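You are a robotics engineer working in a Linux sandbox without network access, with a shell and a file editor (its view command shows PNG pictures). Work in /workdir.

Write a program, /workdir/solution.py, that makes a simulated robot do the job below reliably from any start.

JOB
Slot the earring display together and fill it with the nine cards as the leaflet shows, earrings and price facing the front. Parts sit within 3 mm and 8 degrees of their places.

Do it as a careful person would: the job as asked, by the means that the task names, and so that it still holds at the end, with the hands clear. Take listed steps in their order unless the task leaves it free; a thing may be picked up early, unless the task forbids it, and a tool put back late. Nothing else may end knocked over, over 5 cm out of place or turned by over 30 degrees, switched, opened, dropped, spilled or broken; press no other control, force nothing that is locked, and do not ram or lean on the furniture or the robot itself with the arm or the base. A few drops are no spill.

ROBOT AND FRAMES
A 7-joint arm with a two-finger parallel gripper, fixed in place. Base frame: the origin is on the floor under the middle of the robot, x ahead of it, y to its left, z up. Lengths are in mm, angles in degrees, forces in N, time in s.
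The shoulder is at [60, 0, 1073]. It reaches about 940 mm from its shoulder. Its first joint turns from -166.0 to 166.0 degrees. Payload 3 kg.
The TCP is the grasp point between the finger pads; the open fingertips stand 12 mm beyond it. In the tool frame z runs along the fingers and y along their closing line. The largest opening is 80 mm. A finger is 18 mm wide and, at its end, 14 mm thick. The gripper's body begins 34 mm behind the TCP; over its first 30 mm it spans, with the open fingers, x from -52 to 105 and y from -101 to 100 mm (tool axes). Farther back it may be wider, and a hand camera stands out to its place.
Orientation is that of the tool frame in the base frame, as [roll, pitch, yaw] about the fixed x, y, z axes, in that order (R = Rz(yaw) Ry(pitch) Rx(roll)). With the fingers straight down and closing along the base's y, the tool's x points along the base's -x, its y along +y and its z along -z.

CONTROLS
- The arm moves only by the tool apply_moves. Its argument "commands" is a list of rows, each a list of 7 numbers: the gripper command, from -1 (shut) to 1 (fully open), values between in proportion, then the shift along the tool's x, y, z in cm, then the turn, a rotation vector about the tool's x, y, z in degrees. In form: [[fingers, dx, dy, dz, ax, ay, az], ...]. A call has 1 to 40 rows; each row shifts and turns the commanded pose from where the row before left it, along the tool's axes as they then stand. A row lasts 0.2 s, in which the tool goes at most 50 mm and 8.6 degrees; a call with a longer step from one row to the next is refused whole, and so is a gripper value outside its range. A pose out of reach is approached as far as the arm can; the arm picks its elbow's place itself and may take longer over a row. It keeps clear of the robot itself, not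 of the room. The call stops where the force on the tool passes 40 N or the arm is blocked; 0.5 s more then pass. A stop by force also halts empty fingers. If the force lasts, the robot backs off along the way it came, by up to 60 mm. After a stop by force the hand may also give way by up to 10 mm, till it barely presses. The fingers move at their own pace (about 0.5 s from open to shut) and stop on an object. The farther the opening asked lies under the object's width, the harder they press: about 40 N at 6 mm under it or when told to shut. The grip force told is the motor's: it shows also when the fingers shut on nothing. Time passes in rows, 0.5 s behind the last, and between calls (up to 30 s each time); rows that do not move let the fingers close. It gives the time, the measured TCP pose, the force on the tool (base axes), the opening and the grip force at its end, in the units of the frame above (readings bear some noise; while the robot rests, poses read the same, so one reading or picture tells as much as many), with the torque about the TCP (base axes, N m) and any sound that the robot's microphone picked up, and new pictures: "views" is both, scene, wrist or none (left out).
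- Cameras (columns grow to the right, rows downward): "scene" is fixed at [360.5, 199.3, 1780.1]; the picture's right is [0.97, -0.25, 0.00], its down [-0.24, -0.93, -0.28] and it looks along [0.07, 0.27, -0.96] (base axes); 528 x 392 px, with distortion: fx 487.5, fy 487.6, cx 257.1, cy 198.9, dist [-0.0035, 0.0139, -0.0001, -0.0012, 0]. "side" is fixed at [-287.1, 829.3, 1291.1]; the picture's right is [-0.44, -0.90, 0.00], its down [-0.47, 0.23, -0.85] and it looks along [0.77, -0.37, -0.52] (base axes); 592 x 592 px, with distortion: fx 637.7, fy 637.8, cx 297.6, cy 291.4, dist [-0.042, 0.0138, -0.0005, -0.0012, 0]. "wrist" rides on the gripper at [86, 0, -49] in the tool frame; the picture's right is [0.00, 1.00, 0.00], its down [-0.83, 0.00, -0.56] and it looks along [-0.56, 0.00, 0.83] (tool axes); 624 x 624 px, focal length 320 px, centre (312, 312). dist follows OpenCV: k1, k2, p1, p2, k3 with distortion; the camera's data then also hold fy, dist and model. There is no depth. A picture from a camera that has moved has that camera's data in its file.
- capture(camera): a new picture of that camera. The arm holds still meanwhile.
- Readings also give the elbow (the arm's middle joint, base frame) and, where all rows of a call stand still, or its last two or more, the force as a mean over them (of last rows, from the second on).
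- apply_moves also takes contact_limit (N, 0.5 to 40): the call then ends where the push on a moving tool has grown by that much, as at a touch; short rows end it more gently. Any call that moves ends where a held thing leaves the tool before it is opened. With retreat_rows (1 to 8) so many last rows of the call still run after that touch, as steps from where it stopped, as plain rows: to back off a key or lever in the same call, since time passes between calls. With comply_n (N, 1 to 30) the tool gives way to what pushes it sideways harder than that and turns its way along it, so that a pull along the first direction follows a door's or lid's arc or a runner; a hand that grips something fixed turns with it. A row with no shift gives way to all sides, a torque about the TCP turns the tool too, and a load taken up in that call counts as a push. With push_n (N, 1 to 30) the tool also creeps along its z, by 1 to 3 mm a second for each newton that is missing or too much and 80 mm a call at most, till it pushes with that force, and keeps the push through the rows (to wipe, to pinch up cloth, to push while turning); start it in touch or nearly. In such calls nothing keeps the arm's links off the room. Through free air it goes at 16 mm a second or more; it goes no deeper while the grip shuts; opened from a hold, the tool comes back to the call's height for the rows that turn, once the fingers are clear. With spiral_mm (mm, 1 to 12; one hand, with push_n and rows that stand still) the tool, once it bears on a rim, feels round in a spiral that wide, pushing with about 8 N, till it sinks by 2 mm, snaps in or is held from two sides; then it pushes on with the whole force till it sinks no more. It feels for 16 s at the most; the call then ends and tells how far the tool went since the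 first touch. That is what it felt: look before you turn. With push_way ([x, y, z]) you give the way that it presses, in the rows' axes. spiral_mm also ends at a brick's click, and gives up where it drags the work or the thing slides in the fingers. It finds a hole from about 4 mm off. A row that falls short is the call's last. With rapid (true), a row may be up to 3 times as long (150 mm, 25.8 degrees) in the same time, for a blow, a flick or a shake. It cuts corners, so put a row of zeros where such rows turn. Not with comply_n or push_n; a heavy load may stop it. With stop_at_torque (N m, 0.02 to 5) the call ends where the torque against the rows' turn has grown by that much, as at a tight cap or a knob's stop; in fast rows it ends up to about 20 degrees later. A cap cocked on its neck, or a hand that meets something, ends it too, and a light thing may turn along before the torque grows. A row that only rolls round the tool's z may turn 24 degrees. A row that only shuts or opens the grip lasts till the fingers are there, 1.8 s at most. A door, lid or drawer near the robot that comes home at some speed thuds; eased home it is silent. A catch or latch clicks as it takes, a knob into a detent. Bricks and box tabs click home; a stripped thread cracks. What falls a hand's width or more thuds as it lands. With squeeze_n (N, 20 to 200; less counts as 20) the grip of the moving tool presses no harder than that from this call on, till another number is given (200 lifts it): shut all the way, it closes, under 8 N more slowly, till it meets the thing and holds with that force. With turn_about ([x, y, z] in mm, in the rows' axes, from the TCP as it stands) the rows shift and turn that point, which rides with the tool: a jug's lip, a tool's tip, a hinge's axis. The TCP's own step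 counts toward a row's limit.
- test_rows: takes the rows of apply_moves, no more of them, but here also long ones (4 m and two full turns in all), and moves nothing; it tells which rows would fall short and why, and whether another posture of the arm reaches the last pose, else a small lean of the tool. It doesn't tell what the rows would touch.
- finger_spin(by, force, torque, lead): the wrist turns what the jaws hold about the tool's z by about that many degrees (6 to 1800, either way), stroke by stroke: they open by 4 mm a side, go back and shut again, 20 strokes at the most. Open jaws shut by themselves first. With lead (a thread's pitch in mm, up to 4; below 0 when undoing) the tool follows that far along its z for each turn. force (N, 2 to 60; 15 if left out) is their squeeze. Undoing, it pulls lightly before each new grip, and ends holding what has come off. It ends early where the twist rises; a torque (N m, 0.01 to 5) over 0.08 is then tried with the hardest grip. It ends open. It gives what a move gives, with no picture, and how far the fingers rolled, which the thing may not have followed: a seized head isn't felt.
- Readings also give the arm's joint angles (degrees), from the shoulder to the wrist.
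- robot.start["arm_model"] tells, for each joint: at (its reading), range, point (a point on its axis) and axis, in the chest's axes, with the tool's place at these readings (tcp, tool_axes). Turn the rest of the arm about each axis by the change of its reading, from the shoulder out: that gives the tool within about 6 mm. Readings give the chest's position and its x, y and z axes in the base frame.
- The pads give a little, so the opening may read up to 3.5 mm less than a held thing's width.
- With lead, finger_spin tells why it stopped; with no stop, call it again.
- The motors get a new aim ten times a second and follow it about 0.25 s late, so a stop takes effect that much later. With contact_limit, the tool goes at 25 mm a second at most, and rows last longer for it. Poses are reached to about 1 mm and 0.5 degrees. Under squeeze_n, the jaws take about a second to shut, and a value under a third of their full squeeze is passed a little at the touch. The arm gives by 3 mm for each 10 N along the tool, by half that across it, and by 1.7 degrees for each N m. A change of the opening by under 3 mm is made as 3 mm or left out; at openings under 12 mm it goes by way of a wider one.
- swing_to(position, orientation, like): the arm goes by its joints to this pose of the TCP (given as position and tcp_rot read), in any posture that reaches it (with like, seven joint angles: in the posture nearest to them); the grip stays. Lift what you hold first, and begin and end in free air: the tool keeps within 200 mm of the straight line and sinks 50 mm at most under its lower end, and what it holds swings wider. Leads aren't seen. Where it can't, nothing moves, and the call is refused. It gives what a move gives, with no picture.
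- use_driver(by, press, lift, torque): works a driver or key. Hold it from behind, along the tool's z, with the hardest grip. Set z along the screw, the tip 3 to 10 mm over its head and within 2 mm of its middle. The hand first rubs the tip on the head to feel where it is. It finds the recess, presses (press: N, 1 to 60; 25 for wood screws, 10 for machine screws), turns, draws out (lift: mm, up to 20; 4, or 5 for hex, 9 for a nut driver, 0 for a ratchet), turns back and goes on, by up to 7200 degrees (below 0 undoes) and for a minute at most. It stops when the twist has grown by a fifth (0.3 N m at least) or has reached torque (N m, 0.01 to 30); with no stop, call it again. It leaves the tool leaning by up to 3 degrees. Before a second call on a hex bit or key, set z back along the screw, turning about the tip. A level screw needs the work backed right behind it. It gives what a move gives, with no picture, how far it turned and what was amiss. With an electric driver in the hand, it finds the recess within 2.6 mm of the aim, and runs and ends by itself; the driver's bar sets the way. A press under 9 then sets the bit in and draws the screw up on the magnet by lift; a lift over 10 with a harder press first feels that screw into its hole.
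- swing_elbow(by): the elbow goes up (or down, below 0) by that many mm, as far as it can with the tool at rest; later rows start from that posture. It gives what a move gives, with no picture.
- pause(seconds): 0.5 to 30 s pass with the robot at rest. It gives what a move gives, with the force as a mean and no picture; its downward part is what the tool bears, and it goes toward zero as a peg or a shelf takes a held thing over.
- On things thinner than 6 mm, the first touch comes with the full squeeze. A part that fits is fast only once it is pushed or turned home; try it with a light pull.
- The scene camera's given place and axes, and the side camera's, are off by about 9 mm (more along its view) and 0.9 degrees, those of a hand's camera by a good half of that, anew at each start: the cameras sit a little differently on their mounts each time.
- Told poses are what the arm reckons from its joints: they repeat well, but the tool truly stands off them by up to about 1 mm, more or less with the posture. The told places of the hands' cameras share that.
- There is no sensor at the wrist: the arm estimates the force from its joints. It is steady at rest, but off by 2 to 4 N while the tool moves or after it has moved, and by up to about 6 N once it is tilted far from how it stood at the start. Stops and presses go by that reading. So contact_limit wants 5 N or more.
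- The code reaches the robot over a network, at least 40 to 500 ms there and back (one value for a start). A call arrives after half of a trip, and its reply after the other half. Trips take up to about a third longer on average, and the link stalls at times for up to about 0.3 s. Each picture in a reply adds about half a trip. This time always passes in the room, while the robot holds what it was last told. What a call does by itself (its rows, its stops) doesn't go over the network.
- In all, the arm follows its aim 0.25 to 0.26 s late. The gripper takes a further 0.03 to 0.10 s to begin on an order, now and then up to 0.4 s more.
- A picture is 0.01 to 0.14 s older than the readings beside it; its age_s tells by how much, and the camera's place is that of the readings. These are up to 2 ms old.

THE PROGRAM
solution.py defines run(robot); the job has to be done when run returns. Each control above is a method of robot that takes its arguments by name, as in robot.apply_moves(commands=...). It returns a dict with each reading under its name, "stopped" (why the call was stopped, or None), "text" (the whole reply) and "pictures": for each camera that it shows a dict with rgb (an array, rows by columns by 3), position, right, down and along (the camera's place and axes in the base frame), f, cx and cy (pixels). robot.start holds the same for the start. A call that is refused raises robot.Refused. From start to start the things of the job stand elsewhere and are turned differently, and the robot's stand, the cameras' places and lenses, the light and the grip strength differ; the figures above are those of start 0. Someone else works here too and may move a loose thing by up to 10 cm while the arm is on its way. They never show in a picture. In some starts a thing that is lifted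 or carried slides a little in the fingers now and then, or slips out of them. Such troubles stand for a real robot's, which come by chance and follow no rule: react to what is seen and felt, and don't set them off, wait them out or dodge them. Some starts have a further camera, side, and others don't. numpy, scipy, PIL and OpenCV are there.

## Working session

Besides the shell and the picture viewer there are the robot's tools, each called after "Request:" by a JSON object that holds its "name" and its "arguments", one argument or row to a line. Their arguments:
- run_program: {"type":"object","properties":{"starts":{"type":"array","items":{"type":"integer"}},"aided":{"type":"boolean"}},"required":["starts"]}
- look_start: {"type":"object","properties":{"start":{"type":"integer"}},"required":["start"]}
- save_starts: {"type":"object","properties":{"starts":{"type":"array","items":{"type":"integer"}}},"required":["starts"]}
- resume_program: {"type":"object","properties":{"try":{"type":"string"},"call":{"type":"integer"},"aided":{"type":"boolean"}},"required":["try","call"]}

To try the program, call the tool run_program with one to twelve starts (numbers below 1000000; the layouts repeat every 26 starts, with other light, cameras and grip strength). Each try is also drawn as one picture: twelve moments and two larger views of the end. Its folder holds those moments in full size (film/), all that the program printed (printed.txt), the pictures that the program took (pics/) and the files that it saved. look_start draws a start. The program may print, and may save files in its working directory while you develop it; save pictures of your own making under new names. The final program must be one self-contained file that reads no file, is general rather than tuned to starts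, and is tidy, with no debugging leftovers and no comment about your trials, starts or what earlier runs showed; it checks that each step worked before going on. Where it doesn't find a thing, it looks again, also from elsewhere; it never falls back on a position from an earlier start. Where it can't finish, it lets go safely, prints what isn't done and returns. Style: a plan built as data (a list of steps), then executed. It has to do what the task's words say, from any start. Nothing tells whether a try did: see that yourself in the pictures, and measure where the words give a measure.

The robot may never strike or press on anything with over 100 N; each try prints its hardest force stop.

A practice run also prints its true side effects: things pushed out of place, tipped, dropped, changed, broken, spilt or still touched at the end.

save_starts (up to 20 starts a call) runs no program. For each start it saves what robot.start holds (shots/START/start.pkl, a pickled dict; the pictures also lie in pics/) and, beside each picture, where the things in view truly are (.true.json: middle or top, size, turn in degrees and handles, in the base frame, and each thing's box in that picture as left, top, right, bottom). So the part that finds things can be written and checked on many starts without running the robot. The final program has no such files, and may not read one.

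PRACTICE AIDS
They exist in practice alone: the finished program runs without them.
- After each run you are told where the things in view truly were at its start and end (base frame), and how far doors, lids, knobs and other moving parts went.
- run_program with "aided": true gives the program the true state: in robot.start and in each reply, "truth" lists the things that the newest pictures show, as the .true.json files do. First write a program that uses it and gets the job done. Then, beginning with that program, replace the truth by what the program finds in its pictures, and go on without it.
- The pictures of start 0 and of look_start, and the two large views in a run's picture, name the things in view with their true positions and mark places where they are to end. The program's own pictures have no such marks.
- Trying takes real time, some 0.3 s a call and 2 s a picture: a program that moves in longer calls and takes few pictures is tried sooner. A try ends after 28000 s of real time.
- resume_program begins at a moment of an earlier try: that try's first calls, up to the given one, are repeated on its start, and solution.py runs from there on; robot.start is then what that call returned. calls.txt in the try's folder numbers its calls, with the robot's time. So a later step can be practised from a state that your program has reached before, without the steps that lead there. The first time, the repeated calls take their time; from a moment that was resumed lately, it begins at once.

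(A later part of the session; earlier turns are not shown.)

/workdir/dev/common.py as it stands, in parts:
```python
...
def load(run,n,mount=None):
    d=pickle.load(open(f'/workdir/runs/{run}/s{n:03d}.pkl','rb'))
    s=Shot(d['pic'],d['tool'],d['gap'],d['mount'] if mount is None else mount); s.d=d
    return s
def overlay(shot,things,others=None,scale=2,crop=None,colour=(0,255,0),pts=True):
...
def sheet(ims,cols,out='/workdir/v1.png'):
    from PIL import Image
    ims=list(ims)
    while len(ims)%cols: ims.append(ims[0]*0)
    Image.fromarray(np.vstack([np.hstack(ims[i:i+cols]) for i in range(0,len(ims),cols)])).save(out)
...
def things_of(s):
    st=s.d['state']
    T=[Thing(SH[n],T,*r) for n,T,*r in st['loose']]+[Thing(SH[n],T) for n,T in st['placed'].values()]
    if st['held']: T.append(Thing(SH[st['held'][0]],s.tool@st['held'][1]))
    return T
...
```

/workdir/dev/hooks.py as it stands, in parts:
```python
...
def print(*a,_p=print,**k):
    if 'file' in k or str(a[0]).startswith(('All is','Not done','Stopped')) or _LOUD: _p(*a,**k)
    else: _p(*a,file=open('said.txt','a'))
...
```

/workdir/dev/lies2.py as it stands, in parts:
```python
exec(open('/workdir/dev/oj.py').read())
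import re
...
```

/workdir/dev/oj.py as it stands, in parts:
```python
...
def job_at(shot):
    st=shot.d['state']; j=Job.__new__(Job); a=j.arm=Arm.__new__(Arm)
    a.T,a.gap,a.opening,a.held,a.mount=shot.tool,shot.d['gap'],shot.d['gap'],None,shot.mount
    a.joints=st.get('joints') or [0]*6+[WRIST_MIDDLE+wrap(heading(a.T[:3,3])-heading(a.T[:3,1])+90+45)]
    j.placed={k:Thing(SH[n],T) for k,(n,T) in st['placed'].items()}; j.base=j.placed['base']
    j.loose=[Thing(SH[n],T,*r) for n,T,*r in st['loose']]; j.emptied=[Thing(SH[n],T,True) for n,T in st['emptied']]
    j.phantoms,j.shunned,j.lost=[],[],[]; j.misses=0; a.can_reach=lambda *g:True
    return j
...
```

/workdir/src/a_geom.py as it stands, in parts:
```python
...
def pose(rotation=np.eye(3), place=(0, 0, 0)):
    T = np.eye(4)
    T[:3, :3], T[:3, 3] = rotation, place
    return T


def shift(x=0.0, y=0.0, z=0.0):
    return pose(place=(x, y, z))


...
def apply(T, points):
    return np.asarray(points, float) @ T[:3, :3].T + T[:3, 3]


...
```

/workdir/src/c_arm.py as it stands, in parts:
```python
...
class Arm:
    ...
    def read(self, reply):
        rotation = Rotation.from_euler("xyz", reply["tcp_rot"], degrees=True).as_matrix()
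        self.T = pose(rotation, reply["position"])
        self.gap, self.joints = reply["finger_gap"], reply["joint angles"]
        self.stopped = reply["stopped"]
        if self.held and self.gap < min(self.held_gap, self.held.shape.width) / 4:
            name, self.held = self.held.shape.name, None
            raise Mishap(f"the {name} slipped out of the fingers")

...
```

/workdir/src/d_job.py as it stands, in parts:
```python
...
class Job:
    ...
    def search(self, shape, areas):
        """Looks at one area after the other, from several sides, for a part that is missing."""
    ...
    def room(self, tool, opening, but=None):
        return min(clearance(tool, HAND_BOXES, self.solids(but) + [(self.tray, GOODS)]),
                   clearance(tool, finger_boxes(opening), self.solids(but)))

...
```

Request:
{"name": "run_program", "arguments": {
  "starts": [1,2,6,8],
  "aided": true
}}

```text
start 1: the program ran to its end; ended at 4924 s after 2490 calls; force stops 0; side effects: ed card00 on the floor; picture: runs/056_start1/film.png
truly, at the start (base frame, mm): stepped side middle [253.0, 755.0, 805.0], turned -135.0 degrees; stepped side middle [285.0, 787.0, 805.0], turned -135.0 degrees; slotted rail middle [156.0, 654.0, 769.0], turned -44.0 degrees; pink display card middle [547.0, 378.0, 795.0], turned -45.0 degrees; teal display card middle [600.0, 325.0, 795.0], turned -45.0 degrees; black display card middle [654.0, 271.0, 795.0], turned -45.0 degrees; slotted rail middle [188.0, 686.0, 769.0], turned -46.0 degrees; teal display card middle [636.0, 360.0, 795.0], turned -45.0 degrees; black display card middle [689.0, 307.0, 795.0], turned -45.0 degrees; pink display card middle [582.0, 414.0, 795.0], turned -45.0 degrees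; slotted rail middle [220.0, 718.0, 769.0], turned -45.0 degrees; black display card middle [725.0, 342.0, 795.0], turned -45.0 degrees; pink display card middle [618.0, 449.0, 795.0], turned -45.0 degrees; teal display card middle [671.0, 396.0, 795.0], turned -45.0 degrees; price plaque middle [568.0, 292.0, 776.0], turned -45.0 degrees; ring cone middle [493.0, 288.0, 784.0], turned 140.0 degrees
truly, at the end (base frame, mm): stepped side middle [361.0, 601.0, 809.0], turned -45.0 degrees; stepped side middle [489.0, 474.0, 809.0], turned -45.0 degrees; slotted rail middle [395.0, 509.0, 794.0], turned -45.0 degrees; pink display card middle [288.0, 207.0, 3.0], turned -12.0 degrees; teal display card middle [395.0, 510.0, 830.0], turned -45.0 degrees; black display card middle [442.0, 456.0, 830.0], turned -45.0 degrees; slotted rail middle [424.0, 537.0, 824.0], turned -45.0 degrees; teal display card middle [434.0, 527.0, 837.0], turned -45.0 degrees; black display card middle [515.0, 434.0, 770.0], turned -41.0 degrees; pink display card middle [471.0, 484.0, 860.0], turned -45.0 degrees; slotted rail middle [452.0, 565.0, 854.0], turned -45.0 degrees; black display card middle [724.0, 342.0, 795.0], turned -45.0 degrees; pink display card middle [617.0, 448.0, 795.0], turned -45.0 degrees; teal display card middle [371.0, 584.0, 860.0], turned -45.0 degrees; price plaque middle [366.0, 479.0, 780.0], turned -45.0 degrees; ring cone middle [440.0, 409.0, 798.0], turned 168.0 degrees

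start 2: the program ran to its end; ended at 2545 s after 1021 calls; force stops 0; side effects: none; picture: runs/056_start2/film.png
truly, at the start (base frame, mm): stepped side middle [289.0, 720.0, 805.0], turned -135.0 degrees; stepped side middle [320.0, 752.0, 805.0], turned -135.0 degrees; slotted rail middle [192.0, 619.0, 769.0], turned -44.0 degrees; pink display card middle [582.0, 343.0, 795.0], turned -45.0 degrees; teal display card middle [636.0, 289.0, 795.0], turned -45.0 degrees; black display card middle [689.0, 236.0, 795.0], turned -45.0 degrees; slotted rail middle [223.0, 651.0, 769.0], turned -46.0 degrees; teal display card middle [671.0, 325.0, 795.0], turned -45.0 degrees; black display card middle [725.0, 271.0, 795.0], turned -45.0 degrees; pink display card middle [618.0, 378.0, 795.0], turned -45.0 degrees; slotted rail middle [255.0, 682.0, 769.0], turned -45.0 degrees; black display card middle [760.0, 307.0, 795.0], turned -45.0 degrees; pink display card middle [653.0, 414.0, 795.0], turned -45.0 degrees; teal display card middle [707.0, 360.0, 795.0], turned -45.0 degrees; price plaque middle [603.0, 257.0, 776.0], turned -45.0 degrees; ring cone middle [582.0, 224.0, 784.0], turned -156.0 degrees
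truly, at the end (base frame, mm): stepped side middle [394.0, 563.0, 809.0], turned -45.0 degrees; stepped side middle [521.0, 436.0, 809.0], turned -45.0 degrees; slotted rail middle [428.0, 470.0, 794.0], turned -45.0 degrees; pink display card middle [572.0, 315.0, 768.0], turned -45.0 degrees; teal display card middle [424.0, 468.0, 830.0], turned -45.0 degrees; black display card middle [474.0, 417.0, 830.0], turned -45.0 degrees; slotted rail middle [456.0, 499.0, 824.0], turned -45.0 degrees; teal display card middle [404.0, 545.0, 860.0], turned -45.0 degrees; black display card middle [453.0, 496.0, 860.0], turned -45.0 degrees; pink display card middle [375.0, 517.0, 830.0], turned -45.0 degrees; slotted rail middle [484.0, 526.0, 854.0], turned -45.0 degrees; black display card middle [756.0, 302.0, 795.0], turned -45.0 degrees; pink display card middle [650.0, 409.0, 795.0], turned -45.0 degrees; teal display card middle [703.0, 356.0, 795.0], turned -45.0 degrees; price plaque middle [398.0, 441.0, 780.0], turned -45.0 degrees; ring cone middle [328.0, 515.0, 798.0], turned -158.0 degrees

start 6: the program ran to its end; ended at 4204 s after 1612 calls; force stops 3, the hardest at 115 N; side effects: ed card01 on the floor; picture: runs/056_start6/film.png
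truly, at the start (base frame, mm): stepped side middle [394.0, 685.0, 805.0], turned -135.0 degrees; stepped side middle [426.0, 716.0, 805.0], turned -135.0 degrees; slotted rail middle [298.0, 583.0, 769.0], turned -44.0 degrees; pink display card middle [688.0, 308.0, 795.0], turned -45.0 degrees; teal display card middle [742.0, 254.0, 795.0], turned -45.0 degrees; black display card middle [795.0, 201.0, 795.0], turned -45.0 degrees; slotted rail middle [329.0, 615.0, 769.0], turned -46.0 degrees; teal display card middle [777.0, 290.0, 795.0], turned -45.0 degrees; black display card middle [831.0, 236.0, 795.0], turned -45.0 degrees; pink display card middle [724.0, 343.0, 795.0], turned -45.0 degrees; slotted rail middle [361.0, 647.0, 769.0], turned -45.0 degrees; black display card middle [866.0, 271.0, 795.0], turned -45.0 degrees; pink display card middle [759.0, 378.0, 795.0], turned -45.0 degrees; teal display card middle [813.0, 325.0, 795.0], turned -45.0 degrees; price plaque middle [709.0, 221.0, 776.0], turned -45.0 degrees; ring cone middle [575.0, 268.0, 784.0], turned -144.0 degrees
truly, at the end (base frame, mm): stepped side middle [501.0, 530.0, 809.0], turned -45.0 degrees; stepped side middle [629.0, 402.0, 809.0], turned -45.0 degrees; slotted rail middle [535.0, 437.0, 794.0], turned -45.0 degrees; pink display card middle [530.0, 333.0, 767.0], turned -29.0 degrees; teal display card middle [434.0, 238.0, 3.0], turned -51.0 degrees; black display card middle [581.0, 385.0, 830.0], turned -45.0 degrees; slotted rail middle [567.0, 451.0, 832.0], turned -40.0 degrees; teal display card middle [532.0, 434.0, 830.0], turned -45.0 degrees; black display card middle [755.0, 218.0, 771.0], turned -110.0 degrees; pink display card middle [482.0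, 484.0, 830.0], turned -45.0 degrees; slotted rail middle [592.0, 493.0, 854.0], turned -45.0 degrees; black display card middle [864.0, 269.0, 795.0], turned -45.0 degrees; pink display card middle [603.0, 294.0, 769.0], turned -56.0 degrees; teal display card middle [557.0, 479.0, 798.0], turned 50.0 degrees; price plaque middle [506.0, 407.0, 780.0], turned -45.0 degrees; ring cone middle [435.0, 481.0, 798.0], turned -110.0 degrees

start 8: the program ran to its end; ended at 3994 s after 1504 calls; force stops 8, the hardest at 48 N; side effects: none; picture: runs/056_start8/film.png
truly, at the start (base frame, mm): stepped side middle [324.0, 684.0, 805.0], turned -135.0 degrees; stepped side middle [356.0, 716.0, 805.0], turned -135.0 degrees; slotted rail middle [164.0, 626.0, 769.0], turned -40.0 degrees; pink display card middle [618.0, 308.0, 795.0], turned -45.0 degrees; teal display card middle [671.0, 254.0, 795.0], turned -45.0 degrees; black display card middle [725.0, 201.0, 795.0], turned -45.0 degrees; slotted rail middle [259.0, 615.0, 769.0], turned -46.0 degrees; teal display card middle [707.0, 289.0, 795.0], turned -45.0 degrees; black display card middle [760.0, 236.0, 795.0], turned -45.0 degrees; pink display card middle [653.0, 343.0, 795.0], turned -45.0 degrees; slotted rail middle [291.0, 647.0, 769.0], turned -45.0 degrees; black display card middle [795.0, 271.0, 795.0], turned -45.0 degrees; pink display card middle [689.0, 378.0, 795.0], turned -45.0 degrees; teal display card middle [742.0, 325.0, 795.0], turned -45.0 degrees; price plaque middle [639.0, 221.0, 776.0], turned -45.0 degrees; ring cone middle [528.0, 257.0, 784.0], turned 22.0 degrees
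truly, at the end (base frame, mm): stepped side middle [431.0, 529.0, 809.0], turned -45.0 degrees; stepped side middle [558.0, 402.0, 809.0], turned -45.0 degrees; slotted rail middle [465.0, 436.0, 794.0], turned -45.0 degrees; pink display card middle [412.0, 482.0, 830.0], turned -45.0 degrees; teal display card middle [462.0, 432.0, 830.0], turned -45.0 degrees; black display card middle [566.0, 261.0, 764.0], turned -45.0 degrees; slotted rail middle [493.0, 465.0, 824.0], turned -45.0 degrees; teal display card middle [612.0, 305.0, 773.0], turned -40.0 degrees; black display card middle [758.0, 234.0, 795.0], turned -45.0 degrees; pink display card middle [279.0, 516.0, 762.0], turned -47.0 degrees; slotted rail middle [521.0, 492.0, 854.0], turned -45.0 degrees; black display card middle [794.0, 269.0, 795.0], turned -45.0 degrees; pink display card middle [687.0, 377.0, 795.0], turned -45.0 degrees; teal display card middle [440.0, 511.0, 860.0], turned -45.0 degrees; price plaque middle [435.0, 407.0, 780.0], turned -45.0 degrees; ring cone middle [509.0, 335.0, 798.0], turned 51.0 degrees
```

```bash
cd /workdir; ./rc.sh '056_*' | cut -c1-420
```

```text
## 056_start1
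pink front: !slipped  ? 
 [s81](6 -91 22)n(0 -6 8)t(0 -8 -6) G(-5 -7)l8o74s46r4 [c293]gap0.0 !missed  ? 
 [s98](10 -107 9)n(0 -3 10)t(-1 -10 -3) [c324]push(-28 -104 15)>(51 -111) ? 
 [s106](86 -117 8)n(0 -2 10)t(-1 -10 -2) [c351]push(42 -112 15)>(61 -114) ? 
 [s114](101 -120 7)n(0 -2 10)t(-2 -10 -2) [c375]push(57 -120 13)>(83 -126) ? 
 [s122](123 -125 4)n(0 0 10)t(-2 -10 0) G(35 62)l29o21s62r9 [c416]gap0.0 !missed  RACKED !is not where it was RACKED !is not where it was GAVE UP
teal front: !slipped  ? 
 [s161](129 -58 24)n(9 1 4)t(1 -10 0)q0.83 G(-29 62)l1o14s22r0 [c511]gap0.7 stop(-221 -59 25) ? 
 [s173](-242 -95 4)n(0 0 10)t(0 -10 0) [c536]push(-237 -47 12)>(-240 -78) ? 
 [s181](-243 -122 4)n(0 0 10)t(0 -10 0) G(-3 79)l45o17s46r0 [c572]gap0.5 in8 in4 h-0 OK
black front: !slipped  ? 
 [s207](231 -54 12)n(0 0 10)t(0 -10 0) G(3 82)l28o19s62r10 [c658]gap0.0 !missed  ? 
 [s224](232 -52 12)n(0 0 10)t(0 -10 0) G(3 82)l28o19s62r10 [c701]gap0.0 !missed  SWUNG ? 
 [s241](231 -49 12)n(0 3 10)t(0 -10 3) [c735]push(274 -27 14)>(249 -36) ? 
 [s249](208 -49 12)n(-1 3 10)t(0 -10 3) G(3 75)l29o21s46r5 [c775]gap1.2 in6 in4 h-1 OK
pink middle: !missed  ? 
 [s282](122 -130 4)n(0 0 10)t(-1 -10 0) G(30 69)l28o31s62r10 [c876]gap0.0 !missed  ? RACKED [c976]gap0.9 !slipped  ? RACKED [c1105]gap0.9 in4 h-1 OK
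teal middle: !slipped  ? 
 [s406](15 -10 94)n(0 5 8)t(0 -8 5) G(-3 75)l21o17s36r0 [c1187]gap0.0 !missed  ? 
 [s423](16 8 79)n(0 0 -10)t(0 -10 0) G(-19 78)l36o29s55r2 [c1230]gap0.0 !missed  ? RACKED [c1264]gap0.9 in4 h-0 OK
black middle: !slipped  ? 
 [s461](139 -15 14)n(5 2 8)t(4 -9 0) G(-19 77)l47o80s55r3 [c1338]gap0.0 !missed  ? 
 [s478](134 4 14)n(4 0 9)t(2 -10 -1) RACKED [c1380]gap0.9 in14 in14 in10 in10 in10 in10 in10 in10 in9 in9 in9 in10 in10 in10 in10 in10 in10 in10 !does not go in in6 h6 h6 h6 h6 h6 h6 h6 in6 in8 h7 h8 h8 h8 h8 h8 h8 in7 h6 h7 h7 h7 h-3 RACKED [c1640]gap0.9 in14 in14 in9 in9 in9 in9 in9 in10 in9 in9 in9 in9 in9 in10 in9 in10 in9 in9 !does not go in in7 h-4 RACKED [c1795]gap0.9 in14 in14 in10 in10 in10 in10 in10 in10 in
 [s552](138 6 13)n(5 0 9)t(1 -10 0) RACKED [c2327]gap0.9 in13 in14 in9 in10 in10 in10 in10 in10 in10 in9 in10 in9 in9 in9 in9 in10 in10 in10 !does not go in GAVE UP in6 h-4
## 056_start2
pink front: !slipped  ? 
 [s81](200 -43 12)n(0 0 10)t(0 -10 0) G(3 82)l28o19s62r10 [c299]gap0.0 !missed  ? 
 [s98](200 -41 12)n(0 0 10)t(0 -10 0) G(3 82)l28o19s62r10 [c342]gap0.0 !missed  ? 
 [s115](200 -38 12)n(0 0 -10)t(0 10 0) G(5 -10)l28o26s62r10 !lies otherwise than it s ? 
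 [s132](200 -39 12)n(0 0 -10)t(0 10 0) G(5 -10)l29o26s62r10 !lies otherwise than it s ? 
 [s149](200 -39 12)n(0 0 10)t(0 -10 0) G(3 82)l28o19s62r10 [c455]gap0.0 !missed  ? 
 [s166](200 -36 12)n(0 0 10)t(0 -10 0) G(3 82)l29o19s62r9 [c500]gap0.0 !missed  ? 
 [s183](200 -34 10)n(0 -1 10)t(0 -10 -1) RACKED [c540]gap0.9 in3 h-0 OK
teal front: !slipped  RACKED [c588]gap0.9 in5 h-1 OK
black front: !slipped  OK
teal middle: !slipped  RACKED [c862]gap0.9 in4 h-1 OK
black middle: !slipped  ? 
 [s300](89 -9 93)n(0 5 9)t(0 -9 5) G(3 75)l23o17s36r0 [c941]gap0.0 !missed  ? 
 [s317](89 2 85)n(0 4 9)t(0 -9 4) G(19 75)l30o17s36r0 [c983]gap0.6 in8 in4 h-0 OK
## 056_start6
middle rail: !missed rail RACKED [c139]gap21.6 in4 h-0 OK
pink front: !slipped  ? 
 [s88](66 -90 22)n(2 -5 8)t(3 -8 -6) G(-5 -7)l8o74s46r4 [c324]gap0.0 !missed  ? 
 [s105](69 -102 12)n(-1 -3 9)t(3 -9 -3) RACKED [c363]gap0.8 in4 h-1 OK
teal front: !slipped  ? 
 [s129](21 -109 10)n(-1 -3 10)t(0 -10 -3) [c428]push(-23 -104 12)>(23 -114) short(-34 13 -0) ? 
 [s137](26 -116 8)n(-1 -3 10)t(-3 -9 -3) [c453]push(-13 -112 12)>(25 -121) ? RACKED [c498]gap0.8 in4 h-2 OK
black front: !slipped  RACKED [c546]gap1.6 in3 h-1 OK
pink middle: !slipped  ? 
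 [s187](169 39 16)n(0 0 10)t(0 -10 0) G(-19 77)l35o80s55r3 [c615  passed its limit at 115 N] [c616  passed its limit at 40 N ] [c623]gap0.6 in13 in4 h2 CHECK4.0/6/0.43 !does not sit in its plac ? 
 [s211](70 -103 10)n(0 -3 10)t(3 -9 -3) !no can be taken ? 
 [s225](70 -103 10)n(0 -3 10)t(3 -9 -3) !no can be taken GAVE UP
teal middle: !is not where it was ? RACKED [c825]gap1.0 !slipped  ? 
 [s288](156 32 12)n(4 0 -9)t(0 -10 0) G(-34 62)l27o18s36r0 [c870]gap0.2 stop(-221 -59 25) ? 
 [s300](-242 -94 0)n(0 0 -10)t(0 -10 0) [c895]push(-249 -46 12)>(-244 -80) short(-11 0 0) ? 
 [s308](-241 -117 0)n(0 0 -10)t(0 -10 0) G(3 80)l35o26s55r3 [c931]gap0.6 !arm did not get there (o in7 in7 h1 ? RACKED [c1084]gap0.8 in4 h-4 !does not sit in its plac ? 
 [s387](23 20 44)n(-1 10 -1)t(-10 -1 1) !no can be taken ? !no can be found GAVE UP
black middle: !slipped  ? 
 [s486](260 -10 15)n(0 0 10)t(-1 -10 0) G(-32 62)l28o52s62r10 [c1364]gap0.0 !missed  ? 
 [s504](264 -10 16)n(0 0 10)t(0 -10 0) G(31 62)l35o80s55r3 [c1415  passed its limit at 40 N ] [c1415]gap0.0 !missed  ? 
 [s522](242 -5 18)n(0 4 9)t(-5 -8 3) [c1446]push(203 3 26)>(257 -8) ? 
 [s530](286 -25 14)n(0 -1 10)t(-5 -9 -1) G(-29 4)l32o80s55r6 [c1484]gap0.0 !missed  ? 
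 [s547](292 -25 14)n(0 -1 10)t(-6 -8 -1) G(-29 4)l31o80s55r7 [c1528]gap0.0 !missed  ? 
 [s564](302 -24 14)n(0 -1 10)t(-8 -6 -1) [c1559]push(295 26 26)>(306 -52) short(-37 62 -2) ? 
 [s572](303 -24 14)n(0 -1 10)t(-8 -6 -1) G(-29 4)l29o80s55r8 [c1597]gap0.0 !missed  GAVE UP
## 056_start8
pink front: !slipped  ? 
 [s81](-35 -88 24)n(0 -6 8)t(0 -8 -6) G(5 -5)l4o19s46r2 [c299]gap0.7 stop(-165 -102 68) ? 
 [s93](-161 -86 4)n(0 0 10)t(0 -10 0) [c320]push(-154 -32 12)>(-159 -75) ? 
 [s101](-164 -125 4)n(0 0 10)t(0 -10 0) G(-19 75)l28o80s62r10 [c355]gap0.7 in12 in4 h-0 OK
teal front: !slipped  ? 
 [s127](201 -56 10)n(-2 0 10)t(9 -3 2) G(-10 78)l32o45s46r3 [c436]gap0.7 in8 in4 h1 OK
black front: !slipped  ? 
 [s153](325 -45 12)n(0 0 10)t(0 -10 0) G(3 82)l34o17s55r4 [c527]gap0.0 !missed  ? 
 [s170](324 -42 12)n(0 0 10)t(0 -10 0) G(3 82)l27o19s62r11 [c573]gap0.0 !missed  RACKED !is not where it was ? 
 [s194](325 -39 12)n(0 0 10)t(0 -10 0) [c620]push(368 -31 22)>(294 -61) ? 
 [s202](256 -54 12)n(0 0 10)t(0 -10 0) G(3 82)l28o19s62r10 [c659]gap0.0 !missed  ? 
 [s219](255 -52 12)n(0 0 10)t(0 -10 0) G(3 82)l29o19s62r9 [c705]gap0.0 !missed  ? 
 [s236](255 -51 12)n(0 0 10)t(0 -10 0) [c736]push(298 -30 22)>(234 -77) GAVE UP
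pink middle: !slipped  ? 
 [s254](156 -7 12)n(4 0 -9)t(0 -10 0) G(-30 62)l27o48s36r0 [c804]gap0.7 stop(-221 -59 25) ? 
 [s266](-243 -93 1)n(0 0 -10)t(0 -10 0) [c829]push(-238 -44 12)>(-242 -79) ? 
 [s274](-244 -124 0)n(0 0 -10)t(0 -10 0) G(3 76)l29o39s62r9 [c868]gap0.7 !arm did not get there (o ? 
 [s292](-224 -61 0)n(0 0 -10)t(4 9 0) [c912]push(-198 -14 12)>(-234 -79) ? 
 [s300](-255 -124 1)n(0 0 -10)t(4 9 0) G(19 -8)l35o26s55r3 [c950]gap0.5 stop(-180 -102 68) ? 
 [s312](-182 -86 4)n(0 0 10)t(0 -10 0) [c972]push(-162 -33 12)>(-177 -74) short(-6 17 -0) ? 
 [s320](-188 -109 4)n(0 0 10)t(0 -10 0) G(3 78)l28o52s62r10 [c1008]gap0.0 !missed  GAVE UP
teal middle: !slipped  ? RACKED [c1115]gap0.9 in4 h-1 OK
black middle: [c1163  passed its limit at 41 N ] !met something ? 
 [s395](195 -78 6)n(0 -1 10)t(0 -10 -1) G(5 -9)l27o45s55r10 [c1207  passed its limit at 41 N ] [c1211  passed its limit at 40 N ] !met something ? 
 [s412](195 -78 6)n(0 -1 10)t(0 -10 -1) G(5 -9)l27o45s55r10 [c1253  passed its limit at 45 N ] !met something ? 
 [s429](195 -78 6)n(0 -1 10)t(0 -10 -1) G(-19 -9)l27o45s55r10 [c1298  passed its limit at 48 N ] !met something ? 
 [s446](195 -78 6)n(0 -1 10)t(0 -10 -1) G(5 -9)l27o45s55r10 [c1343  passed its limit at 47 N ] !met something ? 
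 [s463](195 -78 6)n(0 -1 10)t(0 -10 -1) G(5 -9)l27o45s55r10 !met something ? 
 [s480](195 -78 6)n(0 -1 10)t(0 -10 -1) G(5 -9)l27o45s55r10 [c1433  passed its limit at 46 N ] !met something ? 
 [s497](195 -78 6)n(0 -1 10)t(0 -10 -1) G(5 -9)l26o45s55r10 [c1478  passed its limit at 46 N ] !met something GAVE UP
```

```bash
cd /workdir; cat > /tmp/t3.py <<'E'
exec(open('/workdir/dev/oj.py').read())
import re
def reply(run,c):
    for l in open(f'/workdir/runs/{run}/replies.txt'):
        if l.startswith(f'c{c} '):
            g=lambda k:np.array(eval(re.search(k+r': (\[.*?\])',l).group(1)))
            return pose(Rotation.from_euler('xyz',g('tcp_rot'),degrees=True).as_matrix(),g('position')),l
ims=[]
for run,n,cs in (('056_start6',190,(614,615,616)),('056_start8',398,(1205,1206,1207,1208,1211)),('056_start6',507,(1413,1414,1415))):
    s=load(run,n); j=job_at(s); print(run,[(t.shape.name[:5],np.round(apply(inv(j.tray),t.middle)).tolist()) for t in j.loose])
    for c in cs:
        r=reply(run,c)
        if not r: continue
        T,l=r; m=re.search(r'stopped: (.*?)\|',l)
        print(c,np.round(apply(inv(j.tray),T[:3,3])),np.round((inv(j.tray)@T)[:3,2],2),'room',round(j.room(T,80),1),[round(j.room(shift(z=-z)@T,80)) for z in (20,40,60)],m.group(1)[:230] if m else '',re.search(r'joint angles: (\[.*?\])',l).group(1) if m else '')
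    ims.append(overlay(load(run,n-3),things_of(load(run,n-3)),scale=1))
sheet(ims[:2],2)
E
python3 /tmp/t3.py
```

```text
056_start6 [('teal ', [275.0, 92.0, 36.0]), ('black', [350.0, 41.0, 36.0]), ('black', [350.0, 92.0, 36.0]), ('pink ', [169.0, 39.0, 16.0])]
614 [150.   3.  84.] [-0.    0.57 -0.82] room 7.7 [-9, -20, -21]  
615 [150.  31.  41.] [-0.01  0.56 -0.83] room -0.2 [-19, -34, -48]  
616 [150.  35.  41.] [-0.    0.56 -0.83] room -0.9 [-19, -33, -48]  
056_start8 [('teal ', [-1.0, -29.0, 52.0]), ('pink ', [199.0, 92.0, 36.0]), ('black', [349.0, 41.0, 36.0]), ('black', [350.0, 91.0, 36.0]), ('black', [195.0, -78.0, 6.0])]
1205 [199. -50.  39.] [ 0.01 -0.43 -0.9 ] room -6.4 [-15, -35, -37]  
1206 [199. -51.  39.] [ 0.   -0.43 -0.9 ] room -6.7 [-15, -35, -37]  
1207 [199. -50.  40.] [ 0.   -0.42 -0.91] room -5.6 [-14, -34, -36]  
1208 [200. -50.  39.] [ 0.   -0.43 -0.9 ] room -6.4 [-15, -35, -37]  
1211 [200. -50.  39.] [ 0.   -0.42 -0.91] room -5.8 [-14, -34, -36]  
056_start6 [('black', [350.0, 90.0, 36.0]), ('black', [263.0, -10.0, 16.0])]
1413 [260. -36.  41.] [-0.56 -0.01 -0.83] room 0.0 [-20, -33, -48]  
1414 [258. -36.  41.] [-0.57 -0.02 -0.82] room -1.6 [-19, -33, -48]  
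1415 [260. -37.  44.] [-0.57 -0.02 -0.82] room -1.1 [-17, -35, -46]  
```

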